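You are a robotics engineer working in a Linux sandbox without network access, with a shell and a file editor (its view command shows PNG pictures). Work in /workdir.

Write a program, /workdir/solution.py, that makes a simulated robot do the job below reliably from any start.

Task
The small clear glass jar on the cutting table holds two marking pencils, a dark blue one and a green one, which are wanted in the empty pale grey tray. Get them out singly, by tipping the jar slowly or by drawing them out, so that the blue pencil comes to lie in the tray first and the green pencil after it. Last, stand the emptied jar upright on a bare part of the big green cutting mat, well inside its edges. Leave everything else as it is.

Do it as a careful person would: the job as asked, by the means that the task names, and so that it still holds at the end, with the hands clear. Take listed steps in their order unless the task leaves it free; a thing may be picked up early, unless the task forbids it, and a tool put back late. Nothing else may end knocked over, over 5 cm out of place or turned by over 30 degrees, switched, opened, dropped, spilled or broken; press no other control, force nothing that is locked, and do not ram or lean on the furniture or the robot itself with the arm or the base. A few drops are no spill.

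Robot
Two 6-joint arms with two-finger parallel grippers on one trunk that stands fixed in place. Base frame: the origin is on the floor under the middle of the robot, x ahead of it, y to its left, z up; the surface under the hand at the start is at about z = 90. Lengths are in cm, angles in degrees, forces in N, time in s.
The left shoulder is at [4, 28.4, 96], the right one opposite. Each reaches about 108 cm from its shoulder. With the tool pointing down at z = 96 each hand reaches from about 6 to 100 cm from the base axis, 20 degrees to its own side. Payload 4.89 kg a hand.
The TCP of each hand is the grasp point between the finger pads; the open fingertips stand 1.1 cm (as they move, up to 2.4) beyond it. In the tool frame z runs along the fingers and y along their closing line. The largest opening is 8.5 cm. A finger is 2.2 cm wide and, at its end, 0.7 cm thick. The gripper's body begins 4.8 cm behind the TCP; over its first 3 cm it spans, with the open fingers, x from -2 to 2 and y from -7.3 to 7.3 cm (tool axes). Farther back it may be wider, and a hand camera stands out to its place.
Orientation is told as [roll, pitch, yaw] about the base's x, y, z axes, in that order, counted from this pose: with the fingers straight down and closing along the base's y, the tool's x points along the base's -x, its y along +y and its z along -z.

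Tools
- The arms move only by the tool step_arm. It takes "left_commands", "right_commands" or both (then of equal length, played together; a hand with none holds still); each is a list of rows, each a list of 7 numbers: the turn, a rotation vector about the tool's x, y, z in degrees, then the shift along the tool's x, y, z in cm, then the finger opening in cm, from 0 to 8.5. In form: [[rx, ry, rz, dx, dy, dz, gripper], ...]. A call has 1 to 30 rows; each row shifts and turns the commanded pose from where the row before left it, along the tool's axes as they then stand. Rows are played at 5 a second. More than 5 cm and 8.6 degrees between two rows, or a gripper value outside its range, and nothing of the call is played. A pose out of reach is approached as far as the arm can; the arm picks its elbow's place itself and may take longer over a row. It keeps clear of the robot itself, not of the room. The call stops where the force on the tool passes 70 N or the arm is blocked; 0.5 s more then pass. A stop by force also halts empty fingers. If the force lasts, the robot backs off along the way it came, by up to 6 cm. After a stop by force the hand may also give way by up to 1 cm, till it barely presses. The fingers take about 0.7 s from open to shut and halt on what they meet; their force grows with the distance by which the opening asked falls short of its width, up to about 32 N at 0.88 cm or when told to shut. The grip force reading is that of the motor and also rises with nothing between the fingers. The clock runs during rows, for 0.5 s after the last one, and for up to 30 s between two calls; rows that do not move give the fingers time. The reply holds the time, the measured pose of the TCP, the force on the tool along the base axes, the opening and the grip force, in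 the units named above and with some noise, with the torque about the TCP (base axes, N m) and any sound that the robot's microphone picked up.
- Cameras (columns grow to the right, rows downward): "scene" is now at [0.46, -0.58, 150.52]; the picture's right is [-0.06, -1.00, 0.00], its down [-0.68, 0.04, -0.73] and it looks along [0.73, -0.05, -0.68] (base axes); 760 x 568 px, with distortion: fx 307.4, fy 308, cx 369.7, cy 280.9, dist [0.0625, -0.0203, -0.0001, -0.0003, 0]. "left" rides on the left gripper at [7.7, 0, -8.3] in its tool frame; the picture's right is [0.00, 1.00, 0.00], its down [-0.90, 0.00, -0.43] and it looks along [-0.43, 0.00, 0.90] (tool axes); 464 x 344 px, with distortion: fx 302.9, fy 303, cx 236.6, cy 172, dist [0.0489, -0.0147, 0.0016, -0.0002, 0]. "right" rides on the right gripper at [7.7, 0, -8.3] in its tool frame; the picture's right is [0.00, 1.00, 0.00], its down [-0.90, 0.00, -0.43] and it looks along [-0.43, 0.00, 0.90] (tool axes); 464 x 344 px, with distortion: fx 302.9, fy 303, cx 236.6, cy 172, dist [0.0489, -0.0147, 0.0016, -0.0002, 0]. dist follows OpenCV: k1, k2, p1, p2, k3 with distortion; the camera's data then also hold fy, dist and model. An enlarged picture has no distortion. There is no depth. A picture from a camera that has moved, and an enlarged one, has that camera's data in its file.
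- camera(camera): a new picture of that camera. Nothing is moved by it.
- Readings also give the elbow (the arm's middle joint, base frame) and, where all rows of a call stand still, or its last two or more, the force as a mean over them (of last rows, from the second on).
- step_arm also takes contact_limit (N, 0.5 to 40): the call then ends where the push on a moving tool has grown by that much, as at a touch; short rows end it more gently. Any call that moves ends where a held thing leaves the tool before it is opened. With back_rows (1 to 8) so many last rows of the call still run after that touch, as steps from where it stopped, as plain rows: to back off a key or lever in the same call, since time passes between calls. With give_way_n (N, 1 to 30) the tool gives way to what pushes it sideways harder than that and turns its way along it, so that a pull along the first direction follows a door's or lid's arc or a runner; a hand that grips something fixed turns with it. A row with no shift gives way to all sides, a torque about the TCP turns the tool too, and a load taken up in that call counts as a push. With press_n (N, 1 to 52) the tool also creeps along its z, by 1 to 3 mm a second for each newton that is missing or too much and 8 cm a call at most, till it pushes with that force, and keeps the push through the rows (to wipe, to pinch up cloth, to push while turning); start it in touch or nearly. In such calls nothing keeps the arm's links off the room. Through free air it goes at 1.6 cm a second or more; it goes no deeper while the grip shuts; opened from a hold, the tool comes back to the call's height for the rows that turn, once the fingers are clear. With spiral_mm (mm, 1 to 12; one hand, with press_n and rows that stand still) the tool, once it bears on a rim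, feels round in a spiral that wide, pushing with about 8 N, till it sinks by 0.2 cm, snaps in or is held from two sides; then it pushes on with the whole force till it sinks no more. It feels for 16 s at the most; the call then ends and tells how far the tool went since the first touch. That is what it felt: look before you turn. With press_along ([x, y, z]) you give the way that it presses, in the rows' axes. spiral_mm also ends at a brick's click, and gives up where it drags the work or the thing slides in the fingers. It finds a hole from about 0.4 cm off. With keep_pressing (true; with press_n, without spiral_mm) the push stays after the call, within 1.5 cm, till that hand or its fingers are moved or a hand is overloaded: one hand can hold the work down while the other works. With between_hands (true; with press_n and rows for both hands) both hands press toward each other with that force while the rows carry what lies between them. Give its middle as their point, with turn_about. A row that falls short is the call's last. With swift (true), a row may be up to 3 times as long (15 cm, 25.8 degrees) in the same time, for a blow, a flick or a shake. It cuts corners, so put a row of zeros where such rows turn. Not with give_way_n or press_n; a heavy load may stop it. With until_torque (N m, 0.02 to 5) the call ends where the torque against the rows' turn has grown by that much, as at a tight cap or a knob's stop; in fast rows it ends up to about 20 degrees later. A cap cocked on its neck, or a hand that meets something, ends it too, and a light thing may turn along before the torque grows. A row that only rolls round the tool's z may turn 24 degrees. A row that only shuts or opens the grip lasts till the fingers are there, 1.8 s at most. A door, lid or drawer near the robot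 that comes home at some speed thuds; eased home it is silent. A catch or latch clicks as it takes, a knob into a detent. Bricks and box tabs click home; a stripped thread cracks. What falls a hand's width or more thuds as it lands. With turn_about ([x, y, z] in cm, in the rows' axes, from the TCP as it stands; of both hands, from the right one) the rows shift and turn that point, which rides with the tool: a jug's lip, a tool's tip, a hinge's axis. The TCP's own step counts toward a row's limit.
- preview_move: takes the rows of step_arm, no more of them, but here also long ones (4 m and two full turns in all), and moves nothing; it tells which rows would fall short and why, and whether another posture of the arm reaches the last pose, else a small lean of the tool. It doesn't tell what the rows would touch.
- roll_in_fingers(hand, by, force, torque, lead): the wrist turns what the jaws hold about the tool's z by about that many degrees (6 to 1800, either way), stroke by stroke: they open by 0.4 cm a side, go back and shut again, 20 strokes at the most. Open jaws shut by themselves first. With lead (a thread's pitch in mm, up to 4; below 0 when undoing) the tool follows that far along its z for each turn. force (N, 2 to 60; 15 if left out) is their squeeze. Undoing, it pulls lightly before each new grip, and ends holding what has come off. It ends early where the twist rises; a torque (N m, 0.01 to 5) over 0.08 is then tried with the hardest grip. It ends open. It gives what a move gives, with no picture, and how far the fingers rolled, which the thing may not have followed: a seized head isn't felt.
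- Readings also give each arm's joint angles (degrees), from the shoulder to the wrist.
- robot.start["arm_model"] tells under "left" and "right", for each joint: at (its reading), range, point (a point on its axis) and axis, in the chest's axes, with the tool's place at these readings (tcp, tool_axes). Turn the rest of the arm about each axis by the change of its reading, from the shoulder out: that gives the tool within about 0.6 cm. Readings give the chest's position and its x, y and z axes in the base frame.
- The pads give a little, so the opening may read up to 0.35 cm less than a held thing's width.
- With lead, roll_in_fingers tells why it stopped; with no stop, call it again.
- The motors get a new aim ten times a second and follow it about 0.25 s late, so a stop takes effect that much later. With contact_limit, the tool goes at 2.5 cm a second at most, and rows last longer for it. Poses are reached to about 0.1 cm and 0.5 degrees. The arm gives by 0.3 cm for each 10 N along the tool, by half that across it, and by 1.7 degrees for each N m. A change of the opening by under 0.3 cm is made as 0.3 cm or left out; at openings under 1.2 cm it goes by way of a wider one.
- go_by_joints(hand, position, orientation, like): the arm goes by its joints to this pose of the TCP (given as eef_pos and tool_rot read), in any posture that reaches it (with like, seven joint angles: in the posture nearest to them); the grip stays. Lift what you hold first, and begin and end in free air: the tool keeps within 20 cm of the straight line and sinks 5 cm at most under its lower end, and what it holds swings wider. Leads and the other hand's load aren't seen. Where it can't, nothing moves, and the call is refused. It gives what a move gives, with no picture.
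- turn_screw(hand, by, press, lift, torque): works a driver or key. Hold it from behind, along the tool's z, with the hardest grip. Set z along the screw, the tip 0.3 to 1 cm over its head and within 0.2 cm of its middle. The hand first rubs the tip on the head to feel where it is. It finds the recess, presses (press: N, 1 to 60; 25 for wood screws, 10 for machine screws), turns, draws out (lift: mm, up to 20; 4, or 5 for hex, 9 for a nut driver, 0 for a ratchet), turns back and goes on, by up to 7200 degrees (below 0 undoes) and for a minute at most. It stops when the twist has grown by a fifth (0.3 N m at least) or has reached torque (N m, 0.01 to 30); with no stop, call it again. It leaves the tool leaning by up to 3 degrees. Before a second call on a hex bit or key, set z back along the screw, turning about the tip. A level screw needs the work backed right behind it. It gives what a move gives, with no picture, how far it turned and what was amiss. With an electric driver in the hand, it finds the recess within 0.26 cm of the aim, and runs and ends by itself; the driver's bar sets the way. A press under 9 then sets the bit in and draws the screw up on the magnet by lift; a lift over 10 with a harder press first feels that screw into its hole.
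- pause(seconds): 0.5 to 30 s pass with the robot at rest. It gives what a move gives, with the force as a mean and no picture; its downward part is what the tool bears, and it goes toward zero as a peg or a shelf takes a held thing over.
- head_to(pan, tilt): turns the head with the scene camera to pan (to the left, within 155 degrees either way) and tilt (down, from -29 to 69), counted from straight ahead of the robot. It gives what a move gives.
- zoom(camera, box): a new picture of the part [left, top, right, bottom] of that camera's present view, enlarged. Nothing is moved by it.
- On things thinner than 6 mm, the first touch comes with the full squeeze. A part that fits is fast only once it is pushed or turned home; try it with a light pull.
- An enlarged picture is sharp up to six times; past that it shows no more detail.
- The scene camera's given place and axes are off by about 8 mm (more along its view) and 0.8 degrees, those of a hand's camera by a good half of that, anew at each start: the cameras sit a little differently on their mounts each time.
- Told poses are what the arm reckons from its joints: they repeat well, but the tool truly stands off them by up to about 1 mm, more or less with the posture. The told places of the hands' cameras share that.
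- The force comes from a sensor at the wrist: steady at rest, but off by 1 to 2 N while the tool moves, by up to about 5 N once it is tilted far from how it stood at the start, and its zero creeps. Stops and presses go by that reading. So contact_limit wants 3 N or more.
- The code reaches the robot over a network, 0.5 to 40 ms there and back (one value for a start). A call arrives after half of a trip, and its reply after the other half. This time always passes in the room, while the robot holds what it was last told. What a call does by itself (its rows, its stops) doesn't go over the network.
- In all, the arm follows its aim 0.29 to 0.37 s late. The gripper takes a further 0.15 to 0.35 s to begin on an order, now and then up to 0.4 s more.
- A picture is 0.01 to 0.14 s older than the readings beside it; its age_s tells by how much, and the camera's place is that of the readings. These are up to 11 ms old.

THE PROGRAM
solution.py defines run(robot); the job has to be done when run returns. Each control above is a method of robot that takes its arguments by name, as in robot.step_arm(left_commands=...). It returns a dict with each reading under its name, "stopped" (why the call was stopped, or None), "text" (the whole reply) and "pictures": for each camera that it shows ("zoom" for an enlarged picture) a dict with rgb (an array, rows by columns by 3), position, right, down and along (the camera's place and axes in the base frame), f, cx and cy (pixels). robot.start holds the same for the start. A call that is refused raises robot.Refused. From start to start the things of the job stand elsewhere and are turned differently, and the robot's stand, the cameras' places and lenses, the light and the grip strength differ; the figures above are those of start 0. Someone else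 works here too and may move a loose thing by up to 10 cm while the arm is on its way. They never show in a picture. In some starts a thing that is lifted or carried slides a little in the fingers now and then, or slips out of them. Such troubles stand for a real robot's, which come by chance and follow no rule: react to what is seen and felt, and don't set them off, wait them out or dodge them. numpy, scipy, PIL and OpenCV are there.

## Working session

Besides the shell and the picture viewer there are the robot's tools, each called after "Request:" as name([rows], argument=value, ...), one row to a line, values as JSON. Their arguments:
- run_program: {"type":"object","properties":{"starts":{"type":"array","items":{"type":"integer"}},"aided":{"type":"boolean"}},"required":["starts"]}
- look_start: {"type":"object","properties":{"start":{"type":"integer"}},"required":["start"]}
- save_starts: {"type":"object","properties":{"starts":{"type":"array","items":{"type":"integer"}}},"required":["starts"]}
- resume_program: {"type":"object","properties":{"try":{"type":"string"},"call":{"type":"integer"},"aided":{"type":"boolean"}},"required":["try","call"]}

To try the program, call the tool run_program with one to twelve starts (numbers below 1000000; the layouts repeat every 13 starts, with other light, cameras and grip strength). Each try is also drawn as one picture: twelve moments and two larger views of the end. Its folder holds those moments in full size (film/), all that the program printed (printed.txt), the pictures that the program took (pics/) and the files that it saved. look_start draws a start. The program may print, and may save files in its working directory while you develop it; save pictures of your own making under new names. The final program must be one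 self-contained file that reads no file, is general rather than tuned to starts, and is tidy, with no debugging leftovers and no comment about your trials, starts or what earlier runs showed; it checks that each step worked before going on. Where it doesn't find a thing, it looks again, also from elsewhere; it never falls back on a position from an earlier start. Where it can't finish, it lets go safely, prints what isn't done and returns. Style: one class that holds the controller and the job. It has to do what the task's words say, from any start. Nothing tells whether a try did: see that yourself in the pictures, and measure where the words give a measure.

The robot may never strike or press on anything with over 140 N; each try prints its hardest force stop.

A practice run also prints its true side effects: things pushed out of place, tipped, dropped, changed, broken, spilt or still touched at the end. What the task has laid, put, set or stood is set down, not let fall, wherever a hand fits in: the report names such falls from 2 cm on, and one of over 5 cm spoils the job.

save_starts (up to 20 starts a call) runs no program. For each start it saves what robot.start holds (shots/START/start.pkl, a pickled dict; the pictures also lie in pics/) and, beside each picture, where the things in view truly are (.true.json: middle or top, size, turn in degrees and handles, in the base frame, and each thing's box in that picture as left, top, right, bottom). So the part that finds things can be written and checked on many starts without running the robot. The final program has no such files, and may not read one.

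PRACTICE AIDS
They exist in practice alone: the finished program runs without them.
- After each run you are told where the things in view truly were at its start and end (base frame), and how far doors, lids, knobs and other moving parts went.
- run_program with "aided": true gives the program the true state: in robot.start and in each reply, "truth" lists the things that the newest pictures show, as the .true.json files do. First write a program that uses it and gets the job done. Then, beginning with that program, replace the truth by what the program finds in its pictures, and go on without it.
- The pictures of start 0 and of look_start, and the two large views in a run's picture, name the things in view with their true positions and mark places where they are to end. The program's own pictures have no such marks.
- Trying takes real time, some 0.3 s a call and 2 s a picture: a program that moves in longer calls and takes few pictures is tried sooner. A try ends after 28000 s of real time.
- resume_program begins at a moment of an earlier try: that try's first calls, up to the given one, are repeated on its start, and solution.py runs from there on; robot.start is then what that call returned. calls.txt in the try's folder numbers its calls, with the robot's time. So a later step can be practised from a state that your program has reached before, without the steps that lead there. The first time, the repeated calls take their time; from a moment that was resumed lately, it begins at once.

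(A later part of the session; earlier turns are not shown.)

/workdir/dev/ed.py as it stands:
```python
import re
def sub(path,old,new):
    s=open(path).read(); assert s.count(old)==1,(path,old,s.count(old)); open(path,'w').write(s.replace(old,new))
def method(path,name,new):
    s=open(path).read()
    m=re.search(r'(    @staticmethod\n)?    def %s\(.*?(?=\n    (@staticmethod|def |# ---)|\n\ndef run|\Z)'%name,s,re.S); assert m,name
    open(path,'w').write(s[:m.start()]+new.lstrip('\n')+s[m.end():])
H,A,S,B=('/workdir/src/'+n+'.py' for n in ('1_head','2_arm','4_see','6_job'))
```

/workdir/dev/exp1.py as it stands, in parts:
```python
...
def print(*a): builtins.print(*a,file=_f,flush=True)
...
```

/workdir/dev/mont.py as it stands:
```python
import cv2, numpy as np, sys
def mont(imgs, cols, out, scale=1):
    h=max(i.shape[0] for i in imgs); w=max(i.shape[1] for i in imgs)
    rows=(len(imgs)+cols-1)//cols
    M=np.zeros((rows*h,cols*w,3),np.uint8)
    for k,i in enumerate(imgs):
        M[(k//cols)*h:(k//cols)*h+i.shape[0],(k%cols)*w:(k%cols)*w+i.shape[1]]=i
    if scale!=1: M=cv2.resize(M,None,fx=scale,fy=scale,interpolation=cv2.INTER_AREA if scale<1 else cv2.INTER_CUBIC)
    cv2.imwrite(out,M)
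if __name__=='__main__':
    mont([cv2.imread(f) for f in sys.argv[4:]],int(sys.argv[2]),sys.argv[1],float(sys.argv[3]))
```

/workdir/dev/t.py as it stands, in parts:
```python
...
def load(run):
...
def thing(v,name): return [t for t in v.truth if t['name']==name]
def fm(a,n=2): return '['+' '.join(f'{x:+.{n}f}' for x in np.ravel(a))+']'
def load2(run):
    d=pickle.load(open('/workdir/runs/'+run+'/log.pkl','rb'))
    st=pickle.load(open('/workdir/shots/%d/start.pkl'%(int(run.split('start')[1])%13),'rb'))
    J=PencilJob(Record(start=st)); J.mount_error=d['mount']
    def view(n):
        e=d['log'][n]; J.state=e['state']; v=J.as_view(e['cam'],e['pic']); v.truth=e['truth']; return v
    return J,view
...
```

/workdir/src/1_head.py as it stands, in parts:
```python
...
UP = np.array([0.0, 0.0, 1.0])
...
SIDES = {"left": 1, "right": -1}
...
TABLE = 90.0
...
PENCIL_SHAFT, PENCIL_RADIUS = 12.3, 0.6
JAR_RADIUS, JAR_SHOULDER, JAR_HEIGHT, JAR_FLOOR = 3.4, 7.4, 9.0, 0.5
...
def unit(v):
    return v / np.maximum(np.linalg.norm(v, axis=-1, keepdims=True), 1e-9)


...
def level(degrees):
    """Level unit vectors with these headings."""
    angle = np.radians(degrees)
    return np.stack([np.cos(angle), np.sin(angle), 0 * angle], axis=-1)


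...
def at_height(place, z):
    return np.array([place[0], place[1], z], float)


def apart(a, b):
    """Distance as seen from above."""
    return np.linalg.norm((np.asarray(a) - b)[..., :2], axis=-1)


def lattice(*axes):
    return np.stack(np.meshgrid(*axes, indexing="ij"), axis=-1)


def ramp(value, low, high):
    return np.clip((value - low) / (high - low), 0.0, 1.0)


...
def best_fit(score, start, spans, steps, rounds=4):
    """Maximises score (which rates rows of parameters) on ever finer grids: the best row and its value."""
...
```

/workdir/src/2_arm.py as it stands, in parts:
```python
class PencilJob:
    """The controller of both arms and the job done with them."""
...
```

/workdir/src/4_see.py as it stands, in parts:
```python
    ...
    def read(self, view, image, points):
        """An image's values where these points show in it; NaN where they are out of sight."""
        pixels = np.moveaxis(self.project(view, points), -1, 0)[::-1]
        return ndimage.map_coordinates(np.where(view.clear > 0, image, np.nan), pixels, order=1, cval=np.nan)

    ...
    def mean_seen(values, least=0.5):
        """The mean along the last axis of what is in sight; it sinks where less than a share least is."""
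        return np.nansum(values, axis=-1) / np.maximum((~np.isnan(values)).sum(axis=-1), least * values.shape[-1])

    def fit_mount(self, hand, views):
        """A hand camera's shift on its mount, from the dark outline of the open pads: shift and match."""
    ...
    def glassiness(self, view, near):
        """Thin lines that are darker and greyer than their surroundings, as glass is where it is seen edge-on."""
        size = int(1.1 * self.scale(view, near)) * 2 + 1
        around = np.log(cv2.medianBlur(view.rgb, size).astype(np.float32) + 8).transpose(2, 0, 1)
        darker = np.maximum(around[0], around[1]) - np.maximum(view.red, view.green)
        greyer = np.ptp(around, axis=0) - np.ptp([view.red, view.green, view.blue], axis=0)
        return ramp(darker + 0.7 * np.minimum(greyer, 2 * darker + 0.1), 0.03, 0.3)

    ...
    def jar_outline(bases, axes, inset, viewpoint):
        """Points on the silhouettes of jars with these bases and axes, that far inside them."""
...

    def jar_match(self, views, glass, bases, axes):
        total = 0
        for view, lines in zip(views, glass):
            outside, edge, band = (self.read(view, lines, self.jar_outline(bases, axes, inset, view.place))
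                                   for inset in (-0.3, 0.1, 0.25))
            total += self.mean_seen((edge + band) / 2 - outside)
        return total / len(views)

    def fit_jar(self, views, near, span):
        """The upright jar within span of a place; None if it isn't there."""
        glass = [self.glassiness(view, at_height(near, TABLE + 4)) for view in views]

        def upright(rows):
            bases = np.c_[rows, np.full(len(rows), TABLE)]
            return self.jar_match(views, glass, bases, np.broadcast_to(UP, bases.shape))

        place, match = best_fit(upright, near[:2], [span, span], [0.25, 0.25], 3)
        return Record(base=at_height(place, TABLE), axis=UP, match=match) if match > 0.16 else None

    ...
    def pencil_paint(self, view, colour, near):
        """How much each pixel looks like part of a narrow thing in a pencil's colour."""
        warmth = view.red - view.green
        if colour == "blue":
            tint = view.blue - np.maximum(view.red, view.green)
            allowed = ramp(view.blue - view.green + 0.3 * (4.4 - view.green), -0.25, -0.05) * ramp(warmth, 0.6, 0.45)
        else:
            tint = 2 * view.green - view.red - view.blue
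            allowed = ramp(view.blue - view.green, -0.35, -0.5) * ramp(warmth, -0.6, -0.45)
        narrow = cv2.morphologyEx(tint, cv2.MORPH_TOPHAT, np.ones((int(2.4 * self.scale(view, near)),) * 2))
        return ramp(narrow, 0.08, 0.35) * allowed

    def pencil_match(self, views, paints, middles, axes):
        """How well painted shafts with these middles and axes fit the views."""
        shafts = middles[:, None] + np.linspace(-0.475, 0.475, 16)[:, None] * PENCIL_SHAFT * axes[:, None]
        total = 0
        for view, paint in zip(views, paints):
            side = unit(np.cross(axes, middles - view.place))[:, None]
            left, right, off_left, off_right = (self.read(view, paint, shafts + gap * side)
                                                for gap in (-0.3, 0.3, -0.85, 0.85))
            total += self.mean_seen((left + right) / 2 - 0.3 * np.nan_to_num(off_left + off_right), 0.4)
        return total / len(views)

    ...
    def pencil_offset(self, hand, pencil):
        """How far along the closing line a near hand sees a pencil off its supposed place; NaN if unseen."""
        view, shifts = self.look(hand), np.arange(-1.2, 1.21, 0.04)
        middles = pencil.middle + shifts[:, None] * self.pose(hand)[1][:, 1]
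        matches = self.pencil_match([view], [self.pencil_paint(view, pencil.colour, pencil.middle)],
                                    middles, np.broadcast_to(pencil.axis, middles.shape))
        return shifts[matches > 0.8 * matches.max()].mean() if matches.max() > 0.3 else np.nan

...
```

```bash
cd /workdir; grep -h -E "fit_pencil" runs/008_start{100,103,108,109,111}/dbg.txt | sed -E 's/\(\(view(, view)*\), //; s/colour=[a-z]* //' | grep blue | cut -c1-150; echo; grep -E "fit_|pic" runs/008_start101/dbg.txt | cut -c1-170; echo; for s in 103 104 110; do echo == $s; grep -E "= False|nan|TRUTH (pencil jar|tea)|SOUND|PREVIEW" runs/008_start$s/dbg.txt | grep -v lies_in | cut -c1-220 | head -14; done; grep -h plan_carry runs/008*/dbg.txt | cut -c1-100
```

```text
   fit_pencil blue, [45.56 0.56 90.00], 16) = {middle=[46.48 -0.83 96.66] axis=[0.01 0.01 1.00] steep=True match=0.80} 
   fit_pencil blue, [49.54 21.87 111.97], 16) = {middle=[53.81 25.19 90.95] axis=[0.81 0.59 0.02] steep=False match=0.89} 
   fit_pencil blue, [45.46 0.53 90.00], 16) = {middle=[49.63 -16.39 103.00] axis=[-0.36 0.92 0.18] steep=False match=0.55} 
   fit_pencil blue, [49.44 21.93 112.01], 16) = {middle=[52.71 34.16 92.51] axis=[0.78 0.61 0.17] steep=False match=0.54} 
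   fit_pencil blue, [42.69 -4.81 90.00], 16) = {middle=[43.47 -6.38 96.65] axis=[0.01 0.00 1.00] steep=True match=0.72} 
   fit_pencil blue, [45.97 17.32 112.01], 16) = {middle=[51.29 18.90 90.60] axis=[0.97 0.24 0.01] steep=False match=0.89} 
   fit_pencil blue, [42.70 -4.84 90.00], 16) = {middle=[35.66 -16.80 101.09] axis=[0.79 0.13 0.59] steep=False match=0.44} 
   fit_pencil blue, [45.78 17.26 112.01], 16) = {middle=[37.54 24.75 95.28] axis=[0.61 0.35 0.71] steep=True match=0.64} 
   fit_pencil blue, [43.44 -5.25 90.00], 16) = {middle=[45.03 -5.13 96.65] axis=[0.01 0.00 1.00] steep=True match=0.98} 
   fit_pencil blue, [59.88 22.07 111.99], 16) = {middle=[60.19 27.19 90.60] axis=[-0.05 -1.00 0.00] steep=False match=0.91} 
   fit_pencil blue, [43.49 -5.30 90.00], 16) = {middle=[51.87 -18.81 104.52] axis=[-0.23 0.96 0.19] steep=False match=0.61} 
   fit_pencil blue, [59.72 22.32 112.02], 16) = None 
   fit_pencil blue, [42.56 -16.81 90.00], 16) = {middle=[44.25 -16.21 96.66] axis=[0.00 0.01 1.00] steep=True match=0.99} 
   fit_pencil blue, [50.70 16.31 111.96], 16) = {middle=[49.75 21.84 90.61] axis=[0.18 -0.98 0.03] steep=False match=0.94} 
   fit_pencil blue, [42.67 -16.80 90.00], 16) = {middle=[46.69 -35.77 95.16] axis=[0.16 0.71 0.69] steep=True match=0.66} 
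   fit_pencil blue, [50.67 16.39 111.99], 16) = None 
   fit_pencil blue, [61.06 -18.19 90.00], 16) = {middle=[49.61 -12.42 96.66] axis=[0.00 -0.01 1.00] steep=True match=0.75} 
   fit_pencil blue, [57.13 21.87 111.99], 16) = {middle=[55.68 27.38 90.60] axis=[0.22 -0.97 0.01] steep=False match=0.94} 
   fit_pencil blue, [48.24 -11.62 90.00], 16) = {middle=[50.27 -30.01 95.12] axis=[0.03 0.73 0.68] steep=True match=0.65} 
   fit_pencil blue, [57.11 22.13 112.02], 16) = None 

pic 0 scene
 fit_tray ((view), [50.00 0.00 90.00], 32) = {centre=[47.60 24.83 90.35] yaw=13.88 fill=0.98 match=0.59} 
  pic 1 scene
   fit_jar ((view), [50.00 0.00 90.00], 26) = {base=[37.06 -8.62 90.00] axis=[0.00 0.00 1.00] match=0.43} 
    pic 2 left
    pic 3 left
    pic 4 left
     fit_mount (left, (view, view, view)) = ([-1.16 -0.32 -2.26], 0.44) 
   fit_jar ((view, view, view), [37.06 -8.62 90.00], 12) = None 
  pic 5 scene
   fit_jar ((view), [50.00 40.00 90.00], 26) = {base=[53.75 23.00 90.00] axis=[0.00 0.00 1.00] match=0.22} 
    pic 6 left
    pic 7 left
    pic 8 left
   fit_jar ((view, view, view), [53.75 23.00 90.00], 12) = None 
  pic 9 scene
   fit_jar ((view), [50.00 -40.00 90.00], 26) = {base=[55.38 -17.31 90.00] axis=[0.00 0.00 1.00] match=0.29} 
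    pic 10 left
    pic 11 left
    pic 12 left
   fit_jar ((view, view, view), [55.38 -17.31 90.00], 12) = None 
  pic 13 scene
   fit_jar ((view), [90.00 0.00 90.00], 26) = {base=[95.56 24.38 90.00] axis=[0.00 0.00 1.00] match=0.28} 
    pic 14 left
  pic 15 scene
   fit_jar ((view), [90.00 40.00 90.00], 26) = {base=[96.00 24.50 90.00] axis=[0.00 0.00 1.00] match=0.21} 
    pic 16 left
  pic 17 scene
   fit_jar ((view), [90.00 -40.00 90.00], 26) = {base=[71.38 -58.94 90.00] axis=[0.00 0.00 1.00] match=0.28} 

== 103
      TRUTH tea tray [46.1, 18.3, 93.0] -165.0 0
      TRUTH pencil jar [42.7, -5.0, 94.5] -179.0 0
          TRUTH tea tray [46.1, 18.3, 93.0] -165.0 0
          TRUTH pencil jar [42.7, -5.0, 94.5] -179.0 0
        TRUTH tea tray [46.1, 18.3, 93.0] -165.0 0
        TRUTH pencil jar [42.7, -5.0, 94.5] -179.0 0
     move (left, ([45.85 17.29 93.30], R(-165,-28))) = False t=173.4 w=1.08 at [45.81 17.32 93.89] stopped in row 9 (left hand): the force on the tool changed by as much as was asked; the commanded pose now lies on the r
        TRUTH tea tray [46.1, 18.3, 93.0] -165.0 0
        TRUTH pencil jar [42.7, -5.0, 94.5] -179.0 0
        TRUTH pencil jar [42.7, -4.9, 94.5] -179.0 0
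        TRUTH pencil jar [74.8, -15.9, 99.8] -179.0 0
          TRUTH pencil jar [74.8, -16.0, 96.0] -179.0 0
          TRUTH pencil jar [74.9, -16.0, 94.8] -179.0 0
     move (right, ([75.00 -16.00 95.48], R(0,-0))) = False t=263.8 w=6.48 at [75.07 -16.00 96.26] stopped in row 9 (right hand): the force on the tool changed by as much as was asked; the commanded pose now lies on the r
== 104
      TRUTH tea tray [54.4, 18.7, 93.0] -159.0 0
      TRUTH pencil jar [49.2, -10.2, 94.5] -150.0 0
          TRUTH tea tray [54.4, 18.7, 93.0] -159.0 0
          TRUTH pencil jar [49.2, -10.2, 94.5] -150.0 0
        TRUTH tea tray [54.4, 18.7, 93.0] -159.0 0
        TRUTH pencil jar [49.2, -10.2, 94.5] -150.0 0
        TRUTH pencil jar [49.2, -10.4, 94.5] -149.0 0
        TRUTH pencil jar [82.2, -20.6, 100.5] -149.0 0
          TRUTH pencil jar [82.2, -20.6, 96.0] -149.0 0
          TRUTH pencil jar [82.2, -20.5, 94.8] -149.0 0
     move (right, ([82.00 -20.50 95.57], R(-0,0))) = False t=238.0 w=6.65 at [82.02 -20.42 96.39] stopped in row 9 (right hand): the force on the tool changed by as much as was asked; the commanded pose now lies on the r
== 110
      TRUTH tea tray [47.1, 12.2, 93.0] 14.0 0
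      TRUTH pencil jar [40.6, -11.2, 94.5] -180.0 0
          TRUTH tea tray [47.1, 12.2, 93.0] 14.0 0
          TRUTH pencil jar [40.6, -11.2, 94.5] -180.0 0
        TRUTH tea tray [47.1, 12.2, 93.0] 13.0 0
          TRUTH pencil jar [40.6, -11.2, 94.5] -180.0 0
          TRUTH tea tray [47.1, 12.2, 93.0] 14.0 0
     move (left, ([40.95 9.78 93.30], R(-166,-28))) = False t=152.7 w=1.15 at [41.02 9.74 93.86] stopped in row 10 (left hand): the force on the tool changed by as much as was asked; the commanded pose now lies on the ro
        TRUTH pencil jar [77.1, -20.1, 101.3] -180.0 0
        TRUTH pencil jar [77.4, -20.0, 101.3] -180.0 0
          TRUTH pencil jar [77.4, -20.1, 96.0] -180.0 0
          TRUTH pencil jar [77.3, -19.9, 94.8] -180.0 0
     move (right, ([77.50 -20.00 95.51], R(-0,-0))) = False t=242.4 w=6.48 at [77.49 -19.91 96.32] stopped in row 9 (right hand): the force on the tool changed by as much as was asked; the commanded pose now lies on the 
   plan_carry ([77.50 -15.00 90.30], arr) = ([58.62 -13.51 90.15], 8.50) 
   plan_carry ([77.00 -15.00 90.30], arr) = ([57.18 -17.87 90.15], 6.00) 
   plan_carry ([75.00 -16.00 90.30], arr) = ([56.69 -17.08 90.15], 5.00) 
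   plan_carry ([82.00 -20.50 90.30], arr) = ([63.45 -22.15 90.15], 6.00) 
   plan_carry ([76.50 -16.00 90.30], arr) = ([53.70 -17.89 90.15], 4.50) 
   plan_carry ([77.00 -16.00 90.30], arr) = ([60.00 -18.84 90.15], 5.00) 
   plan_carry ([77.00 -10.50 90.30], arr) = ([58.77 -14.95 90.15], 5.00) 
   plan_carry ([77.50 -20.00 90.30], arr) = ([60.39 -12.64 90.15], 8.50) 
   plan_carry ([76.50 -20.50 90.30], arr) = ([58.82 -25.51 90.15], 5.00) 
   plan_carry ([77.50 -20.00 90.30], arr) = ([57.49 -22.39 90.15], 6.50) 
   plan_carry ([82.00 -16.00 90.30], arr) = ([64.62 -17.63 90.15], 4.50) 
```

```bash
cd /workdir/dev; export OMP_NUM_THREADS=1 OPENBLAS_NUM_THREADS=1; cat > t8.py <<'E'
from t import *
ims=[]
def both(J,v,c):
    b=J.pencil_paint(v,'blue',c); g=J.pencil_paint(v,'green',c)
    return [v.rgb[...,::-1].copy(),(np.dstack([b,g,b*0.6])*255*v.clear[...,None]).astype(np.uint8)]
J,view=load2('008_start101'); ims+=[view(i).rgb[...,::-1].copy() for i in (2,3,4)]
for run,ids,c in(('008_start109',(16,17,18),(42,-17,96)),('008_start108',(24,25,26),(59,22,96))):
    J,view=load2(run); r=[both(J,view(i),np.array(c)) for i in ids]; ims+=[a for a,b in r]+[b for a,b in r]
mont(ims,3,'a.png',.9)
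E
timeout 550 python3 t8.py; grep -E "fit_mount" ../runs/008*/dbg.txt | sed -E 's/.*start([0-9]+).*fit_mount \(([a-z]+).*= /\1 \2 /' | paste - -; grep -E "fit_jar|pic" ../runs/008_start111/dbg.txt | head -12 | cut -c1-150
```

```text
100 left ([-0.17 0.18 0.04], 0.64) 	100 right ([0.32 -0.11 -0.54], 0.66) 
101 left ([-1.16 -0.32 -2.26], 0.44) 	102 left ([-0.70 0.34 0.01], 0.51) 
102 right ([0.11 -0.03 -0.52], 0.56) 	103 left ([0.24 0.07 -0.38], 0.67) 
103 right ([0.02 0.38 0.40], 0.59) 	104 left ([-0.20 0.17 0.22], 0.62) 
104 right ([-0.24 0.00 -0.07], 0.66) 	105 left ([-0.30 -0.28 -0.63], 0.41) 
105 right ([-0.02 0.17 -0.24], 0.46) 	106 left ([0.09 -0.26 -0.40], 0.45) 
106 right ([0.16 0.27 -0.86], 0.60) 	107 left ([0.04 0.15 -0.41], 0.55) 
107 right ([-0.19 -0.31 -1.16], 0.57) 	108 left ([-0.11 -0.40 -0.48], 0.60) 
108 right ([-0.02 0.29 0.04], 0.69) 	109 left ([-0.73 -0.79 -0.23], 0.44) 
109 right ([0.56 0.01 -0.28], 0.57) 	110 left ([0.05 -0.16 -1.25], 0.54) 
110 right ([0.26 -0.38 0.79], 0.56) 	111 left ([-0.10 -0.71 0.15], 0.40) 
111 right ([-0.12 -0.52 0.01], 0.47) 	
pic 0 scene
  pic 1 scene
   fit_jar ((view), [50.00 0.00 90.00], 26) = {base=[50.25 -10.81 90.00] axis=[0.00 0.00 1.00] match=0.37} 
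    pic 2 left
    pic 3 left
    pic 4 left
   fit_jar ((view, view, view), [50.25 -10.81 90.00], 12) = {base=[61.06 -18.19 90.00] axis=[0.00 0.00 1.00] match=0.20} 
    pic 5 left
    pic 6 left
    pic 7 left
   fit_jar ((view, view, view), [49.61 -12.42 96.66], 4) = {base=[48.18 -11.79 90.00] axis=[0.00 0.00 1.00] match=0.18} 
   fit_jar ((view, view, view), [46.61 -10.87 96.66], 4) = {base=[48.24 -11.62 90.00] axis=[0.00 0.00 1.00] match=0.19} 
```

View /workdir/dev/a.png

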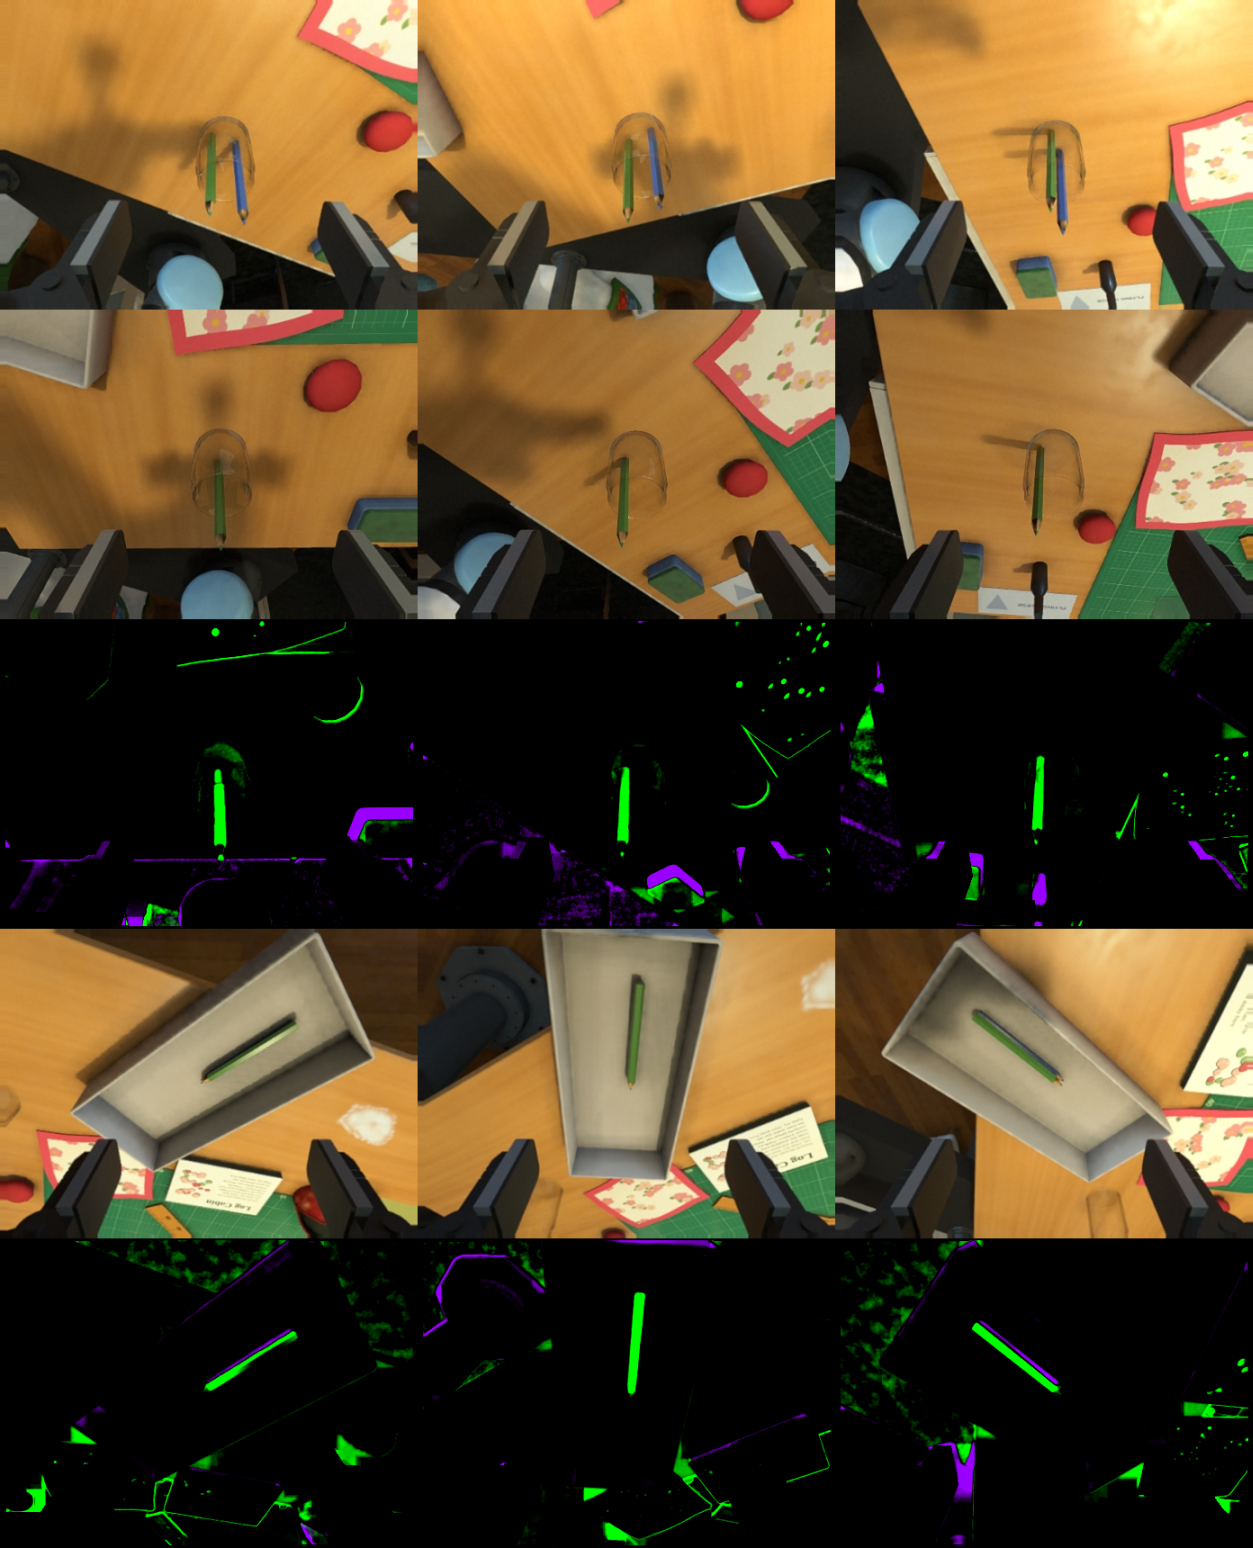

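```bash
cd /workdir/dev; export OMP_NUM_THREADS=1 OPENBLAS_NUM_THREADS=1; cat >> t.py <<'E'
import re
def load3(run):
    """mounts refitted from all open-hand pictures; also the groups of pictures of each look_around"""
    J,view=load2(run); d=pickle.load(open('/workdir/runs/'+run+'/log.pkl','rb'))['log']
    fn='/workdir/runs/'+run+'/mount2.pkl'
    if os.path.exists(fn): J.mount_error=pickle.load(open(fn,'rb'))
    else:
        old=J.mount_error; J.mount_error={}; new={}
        for h in SIDES:
            ids=[i for i,e in enumerate(d) if e['cam']==h and e['state'][h+'_gripper_width']>8 and e['state'][h+'_eef_pos'][2]>110]
            if ids:
                new[h],m=J.fit_mount(h,[view(i) for i in ids]); print(run,h,fm(old[h]),fm(new[h]),'%.2f'%m)
        J.mount_error=new; pickle.dump(new,open(fn,'wb'))
    groups=[];cur=None
    for l in open('/workdir/runs/'+run+'/dbg.txt'):
        m=re.search(r'> look_around \((\w+), \[([^\]]*)\](.*)\)',l)
        if m: cur=Record(hand=m[1],place=np.array(m[2].split(),float),ids=[],far=bool(m[3]))
        elif '< look_around' in l: groups.append(cur); cur=None
        elif cur and l.split()[0]=='pic': cur.ids.append(int(l.split()[1]))
    return J,view,groups
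E
cat > t9.py <<'E'
from t import *
out=[]
for s in range(100,112):
    J,view,groups=load3('008_start%d'%s)
    for g in groups:
        if g.far or len(g.ids)<2: continue
        vs=[view(i) for i in g.ids]
        jar=[t for v in vs for t in thing(v,'pencil jar')]
        glass=[J.glassiness(v,at_height(g.place,94)) for v in vs]
        rows=g.place[:2]+lattice(*[np.arange(-12,12.1,.25)]*2).reshape(-1,2)
        bases=np.c_[rows,np.full(len(rows),TABLE)]; axes=np.broadcast_to(UP,bases.shape)
        V=[]
        for v,l in zip(vs,glass):
            o,e,b=(J.read(v,l,J.jar_outline(bases,axes,i,v.place)) for i in(-.3,.1,.25))
            V.append(((e+b)/2-o).astype(np.float16))
        c=np.array(jar[0]['centre']) if jar else np.array([999,999,0])
        out.append((s,g.ids[0],np.array(V),apart(rows,c[:2]),c,rows))
pickle.dump(out,open('/tmp/jar.pkl','wb'))
E
timeout 570 python3 t9.py
```

```text
008_start100 left [-0.17 +0.18 +0.04] [-0.21 +0.14 +0.02] 0.66
008_start100 right [+0.32 -0.11 -0.54] [+0.21 -0.27 -0.69] 0.71
008_start101 left [-1.16 -0.32 -2.26] [-0.48 +0.30 -0.37] 0.51
008_start102 left [-0.70 +0.34 +0.01] [-0.46 +0.46 +0.49] 0.64
008_start102 right [+0.11 -0.03 -0.52] [-0.09 +0.00 -0.53] 0.67
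008_start103 left [+0.24 +0.07 -0.38] [+0.26 +0.05 -0.36] 0.59
008_start103 right [+0.02 +0.38 +0.40] [-0.09 +0.26 +0.32] 0.67
008_start104 left [-0.20 +0.17 +0.22] [-0.14 +0.19 +0.32] 0.59
008_start104 right [-0.24 +0.00 -0.07] [+0.04 +0.09 +0.08] 0.70
008_start105 left [-0.30 -0.28 -0.63] [-0.32 -0.27 -0.62] 0.43
008_start105 right [-0.02 +0.17 -0.24] [-0.01 +0.22 +0.35] 0.65
008_start106 left [+0.09 -0.26 -0.40] [+0.04 -0.22 -0.40] 0.51
008_start106 right [+0.16 +0.27 -0.86] [+0.25 +0.46 -0.68] 0.69
008_start107 left [+0.04 +0.15 -0.41] [+0.06 +0.12 -0.40] 0.62
008_start107 right [-0.19 -0.31 -1.16] [-0.20 -0.41 -1.22] 0.69
008_start108 left [-0.11 -0.40 -0.48] [-0.12 -0.36 -0.47] 0.62
008_start108 right [-0.02 +0.29 +0.04] [+0.18 +0.29 +0.11] 0.72
008_start109 left [-0.73 -0.79 -0.23] [-0.99 -0.55 +0.07] 0.48
008_start109 right [+0.56 +0.01 -0.28] [+0.30 -0.04 -0.21] 0.68
008_start110 left [+0.05 -0.16 -1.25] [-0.14 -0.30 -1.87] 0.46
008_start110 right [+0.26 -0.38 +0.79] [+0.00 -0.44 +0.66] 0.63
008_start111 left [-0.10 -0.71 +0.15] [+0.02 -0.58 +0.60] 0.53
008_start111 right [-0.12 -0.52 +0.01] [-0.56 -0.38 +0.56] 0.69
```

```bash
cd /workdir/dev; export OMP_NUM_THREADS=1 OPENBLAS_NUM_THREADS=1; cat > t10.py <<'E'
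from t import *
import warnings; warnings.simplefilter('ignore')
D=pickle.load(open('/tmp/jar.pkl','rb'))
ms=PencilJob.mean_seen
near=list(range(10,21)); far=list(range(0,5))+list(range(26,30)); l=list(range(21,26))+list(range(35,40)); r=list(range(5,10))+list(range(30,35))
def v0(V): return ms(V).mean(0)
def v1(V): # sqrt of sector means
    S=np.stack([ms(V[...,ix]) for ix in(near,far,l,r)],-1)
    return np.sqrt(np.maximum(S,0)).mean((0,2))**2
def v2(V): return np.sqrt(np.maximum(ms(V),0)).mean(0)**2
def v3(V): return ms(np.clip(V*3,-1,1)).mean(0)
def v4(V):
    V=np.clip(V*2.5,-1,1); S=np.stack([ms(V[...,ix]) for ix in(near,far,l,r)],-1)
    return np.sqrt(np.maximum(S,0)).mean((0,2))**2
def v5(V): return ms(np.clip(V*6,-1,1)).mean(0)
for f in (v0,v1,v2,v3,v4,v5):
    T=[];F=[];E=[]
    for s,i,V,d,c,rows in D:
        m=f(V.astype(np.float32))
        if d.min()<.3 and d[len(d)//2]<6: T.append(m[d<1.2].max()); E.append(d[d<2.5][m[d<2.5].argmax()])
        F.append(m[d>2.5].max())
    print(f.__name__,'true',fm(np.percentile(T,[0,10,50])),'false',fm(np.percentile(F,[50,90,100])),'err',fm(np.percentile(E,[50,90,100])))
E
timeout 570 python3 t10.py
```

```text
v0 true [+0.18 +0.24 +0.32] false [+0.11 +0.16 +0.20] err [+0.22 +0.40 +2.24]
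v1 true [+0.15 +0.18 +0.24] false [+0.07 +0.12 +0.14] err [+0.21 +0.40 +0.54]
v2 true [+0.16 +0.24 +0.32] false [+0.11 +0.15 +0.20] err [+0.22 +0.40 +2.24]
v3 true [+0.32 +0.42 +0.54] false [+0.18 +0.24 +0.32] err [+0.25 +0.40 +0.54]
v4 true [+0.24 +0.31 +0.40] false [+0.12 +0.17 +0.22] err [+0.23 +0.40 +0.54]
v5 true [+0.35 +0.45 +0.57] false [+0.21 +0.28 +0.34] err [+0.25 +0.41 +0.54]
```

```bash
cd /workdir/dev; export OMP_NUM_THREADS=1 OPENBLAS_NUM_THREADS=1; python3 - <<'E'
from ed import *
method(S,'jar_outline','''
    @staticmethod
    def jar_outline(bases, axes, inset, viewpoint):
        """Points on the silhouettes of jars, that far inside them: ten each at the front, back, left and right."""
        offset = viewpoint - bases
        height = (offset * axes).sum(axis=1, keepdims=True)
        aside = offset - height * axes + 1e-6
        limit = np.arccos(np.minimum(JAR_RADIUS / np.linalg.norm(aside, axis=1, keepdims=True), 1))
        arc, flank = np.linspace(-54, 54, 10), np.r_[np.linspace(66, 114, 5), np.full(5, 90)]
        ring = np.radians(np.r_[arc, 180 - arc, flank, -flank])
        wall = np.r_[np.zeros(20), np.tile(np.r_[np.zeros(5), np.linspace(1.2, JAR_SHOULDER - 0.8, 5)], 2)]
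        at_top = (np.cos(ring) < np.cos(limit)) == (height > JAR_HEIGHT / 2)
        angles = np.where(wall > 0, np.sign(ring) * limit, ring)[..., None]
        heights = np.where(wall > 0, wall, np.where(at_top, JAR_SHOULDER, 0.6))[..., None]
        outward = np.cos(angles) * unit(aside)[:, None] + np.sin(angles) * np.cross(axes, unit(aside))[:, None]
        points = bases[:, None] + heights * axes[:, None] + JAR_RADIUS * outward
        sight = unit(points - viewpoint)
        return points - inset * unit(outward - (outward * sight).sum(axis=-1, keepdims=True) * sight)
''')
method(S,'jar_match','''
    def jar_match(self, views, glass, bases, axes):
        """How well jars with these bases and axes fit the views; all four parts of the silhouette must show."""
        total = 0
        for view, lines in zip(views, glass):
            outside, edge, band = (self.read(view, lines, self.jar_outline(bases, axes, inset, view.place))
                                   for inset in (-0.3, 0.1, 0.25))
            parts = self.mean_seen(np.clip(2.5 * ((edge + band) / 2 - outside), -1, 1).reshape(-1, 4, 10))
            total += np.sqrt(np.maximum(parts, 0)).mean(axis=1)
        return (total / len(views)) ** 2
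''')
sub(S,"if match > 0.16 else None","if match > 0.22 else None")
sub(S,"* ramp(warmth, 0.6, 0.45)\n","* ramp(warmth, 0.6, 0.45)\n            allowed *= ramp(view.blue, 3.2, 3.5)\n")
method(S,'pencil_match','''
    def pencil_match(self, views, paints, middles, axes, least=0.8):
        """How well painted shafts with these middles and axes fit the views, if a share least is in sight."""
        shafts = middles[:, None] + np.linspace(-0.475, 0.475, 16)[:, None] * PENCIL_SHAFT * axes[:, None]
        total = 0
        for view, paint in zip(views, paints):
            side = unit(np.cross(axes, middles - view.place))[:, None]
            left, right, off_left, off_right = (self.read(view, paint, shafts + gap * side)
                                                for gap in (-0.3, 0.3, -0.95, 0.95))
            total += self.mean_seen((left + right) / 2 - 0.45 * np.nan_to_num(off_left + off_right), least)
        return total / len(views)
''')
method(S,'fit_pencil','''
    @staticmethod
    def grounded(points, axes):
        """Middles and axes of the shafts on these lines that have their lower end on the table or in the jar."""
        axes = axes * np.copysign(1, axes[:, 2:])
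        rise = TABLE + 0.7 + axes[:, 2:] * PENCIL_SHAFT / 2 - points[:, 2:]
        slope = axes[:, 2:]
        return points + np.where(slope > 0.3, axes * rise / np.maximum(slope, 0.3), UP * (rise - rise.clip(-0.8, 0.1))), axes

    def fit_pencil(self, views, colour, near, span):
        """The pencil of this colour within span of a place, standing, leaning or lying; None if it isn't there."""
        paints = [self.pencil_paint(view, colour, at_height(near, TABLE + 6)) for view in views]
        across = np.arange(-span, span, 0.4)
        cells = lattice(near[0] + across, near[1] + across, TABLE + np.arange(0.6, 14, 0.4)).reshape(-1, 3)
        votes = np.sort([np.nan_to_num(self.read(v, paint, cells)) for v, paint in zip(views, paints)], axis=0)
        votes = votes[:-1].mean(axis=0) ** 4 + 1e-12
        ends = cells[self.random.choice(len(cells), (2, 6000), p=votes / votes.sum())]
        middles, axes = self.grounded(ends.mean(axis=0), unit(ends[1] - ends[0] + 1e-6))
        best = self.pencil_match(views, paints, middles, axes).argmax()
        side = unit(np.cross(axes[best], views[0].place - middles[best]))
        frame = np.array([axes[best], side, np.cross(axes[best], side)])

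        def shaft(rows):
            return self.grounded(middles[best] + rows[:, :3] @ frame, unit(axes[best] + rows[:, 3:] @ frame[1:]))

        row, match = best_fit(lambda rows: self.pencil_match(views, paints, *shaft(rows)), np.zeros(5),
                              [2.4, 0.3, 0.3, 0.06, 0.06], [0.6, 0.3, 0.3, 0.06, 0.06])
        middle, axis = (part[0] for part in shaft(row[None]))
        return Record(colour=colour, middle=middle, axis=axis, steep=axis[2] > 0.6, match=match) if match > 0.0 else None
''')
sub(S,"middles, np.broadcast_to(pencil.axis, middles.shape))","middles, np.broadcast_to(pencil.axis, middles.shape), 0.4)")
E
cat > t11.py <<'E'
from t import *
def paxis(p):
    return UP if p['tilt']<20 else level(p['yaw']+90)
res={}
for s in range(100,112):
    J,view,groups=load3('008_start%d'%s); line=str(s)
    for g in groups:
        if g.far or len(g.ids)<2: continue
        vs=[view(i) for i in g.ids]
        ps=[t for v in vs for t in thing(v,'marking pencil')]
        for col in('blue','green'):
            r=J.fit_pencil(vs,col,g.place,16)
            if r is None: continue
            d=min([np.linalg.norm(np.cross(np.array(p['centre'])-r.middle,r.axis))+max(0,np.linalg.norm(np.array(p['centre'])-r.middle)-2) for p in ps]+[99])
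            res.setdefault((col,r.steep,d<1),[]).append((round(r.match,2),round(d,2),s,g.ids[0],fm(r.middle,0)))
for k,v in sorted(res.items()):
    v.sort(reverse=not k[2]); print(k,len(v),v[:5], 'err',fm(np.percentile([x[1] for x in v],[50,90,100])) if k[2] else '')
E
timeout 570 python3 t11.py
```

```text
('blue', np.False_, np.False_) 23 [(np.float64(0.7), np.float64(26.57), 109, 16, '[+44 -36 +94]'), (np.float64(0.59), np.float64(5.92), 110, 31, '[+49 +8 +94]'), (np.float64(0.54), np.float64(15.72), 100, 24, '[+53 +35 +93]'), (np.float64(0.52), np.float64(46.33), 108, 16, '[+47 -36 +94]'), (np.float64(0.39), np.float64(50.75), 100, 16, '[+49 -36 +93]')] err 
('blue', np.False_, np.True_) 17 [(np.float64(0.79), np.float64(0.13), 104, 28, '[+56 +19 +91]'), (np.float64(0.81), np.float64(0.13), 104, 15, '[+56 +19 +91]'), (np.float64(0.84), np.float64(0.33), 105, 24, '[+53 +25 +91]'), (np.float64(0.85), np.float64(0.53), 110, 15, '[+48 +12 +91]'), (np.float64(0.85), np.float64(0.54), 110, 28, '[+48 +12 +91]')] err [+0.28 +0.52 +0.54]
('blue', np.True_, np.False_) 17 [(np.float64(0.69), np.float64(28.55), 111, 16, '[+50 -31 +95]'), (np.float64(0.64), np.float64(23.02), 106, 16, '[+45 -30 +95]'), (np.float64(0.57), np.float64(47.44), 103, 18, '[+48 -33 +94]'), (np.float64(0.57), np.float64(15.99), 103, 34, '[+48 +27 +94]'), (np.float64(0.56), np.float64(39.58), 105, 16, '[+45 -30 +95]')] err 
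('blue', np.True_, np.True_) 23 [(np.float64(0.69), np.float64(0.19), 103, 5, '[+43 -6 +97]'), (np.float64(0.74), np.float64(0.09), 111, 5, '[+50 -13 +97]'), (np.float64(0.77), np.float64(0.29), 100, 5, '[+46 -1 +97]'), (np.float64(0.82), np.float64(0.26), 103, 2, '[+43 -6 +97]'), (np.float64(0.83), np.float64(0.39), 110, 2, '[+41 -12 +97]')] err [+0.22 +0.46 +0.55]
('green', np.False_, np.False_) 8 [(np.float64(0.72), np.float64(28.85), 102, 27, '[+57 +4 +91]'), (np.float64(0.71), np.float64(2.74), 100, 27, '[+53 +21 +94]'), (np.float64(0.48), np.float64(53.76), 111, 37, '[+77 +2 +94]'), (np.float64(0.38), np.float64(72.5), 101, 6, '[+68 +12 +94]'), (np.float64(0.38), np.float64(38.17), 106, 13, '[+67 +10 +94]')] err 
('green', np.False_, np.True_) 11 [(np.float64(0.9), np.float64(0.16), 104, 28, '[+52 +19 +91]'), (np.float64(0.91), np.float64(0.38), 108, 24, '[+60 +27 +92]'), (np.float64(0.93), np.float64(0.32), 105, 24, '[+49 +23 +91]'), (np.float64(0.95), np.float64(0.1), 102, 24, '[+49 +18 +91]'), (np.float64(0.96), np.float64(0.29), 109, 24, '[+50 +21 +92]')] err [+0.31 +0.41 +0.71]
('green', np.True_, np.False_) 27 [(np.float64(0.59), np.float64(29.4), 108, 13, '[+54 +4 +95]'), (np.float64(0.58), np.float64(31.56), 105, 13, '[+50 +6 +95]'), (np.float64(0.52), np.float64(32.46), 107, 13, '[+49 +12 +95]'), (np.float64(0.49), np.float64(58.23), 102, 37, '[+73 -1 +95]'), (np.float64(0.48), np.float64(16.14), 103, 15, '[+55 +11 +95]')] err 
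('green', np.True_, np.True_) 34 [(np.float64(0.68), np.float64(0.08), 108, 5, '[+42 -6 +97]'), (np.float64(0.73), np.float64(0.1), 108, 2, '[+42 -5 +97]'), (np.float64(0.83), np.float64(0.19), 109, 5, '[+41 -18 +97]'), (np.float64(0.83), np.float64(0.29), 109, 2, '[+41 -17 +97]'), (np.float64(0.89), np.float64(0.2), 100, 5, '[+44 +2 +97]')] err [+0.20 +0.44 +0.60]
```

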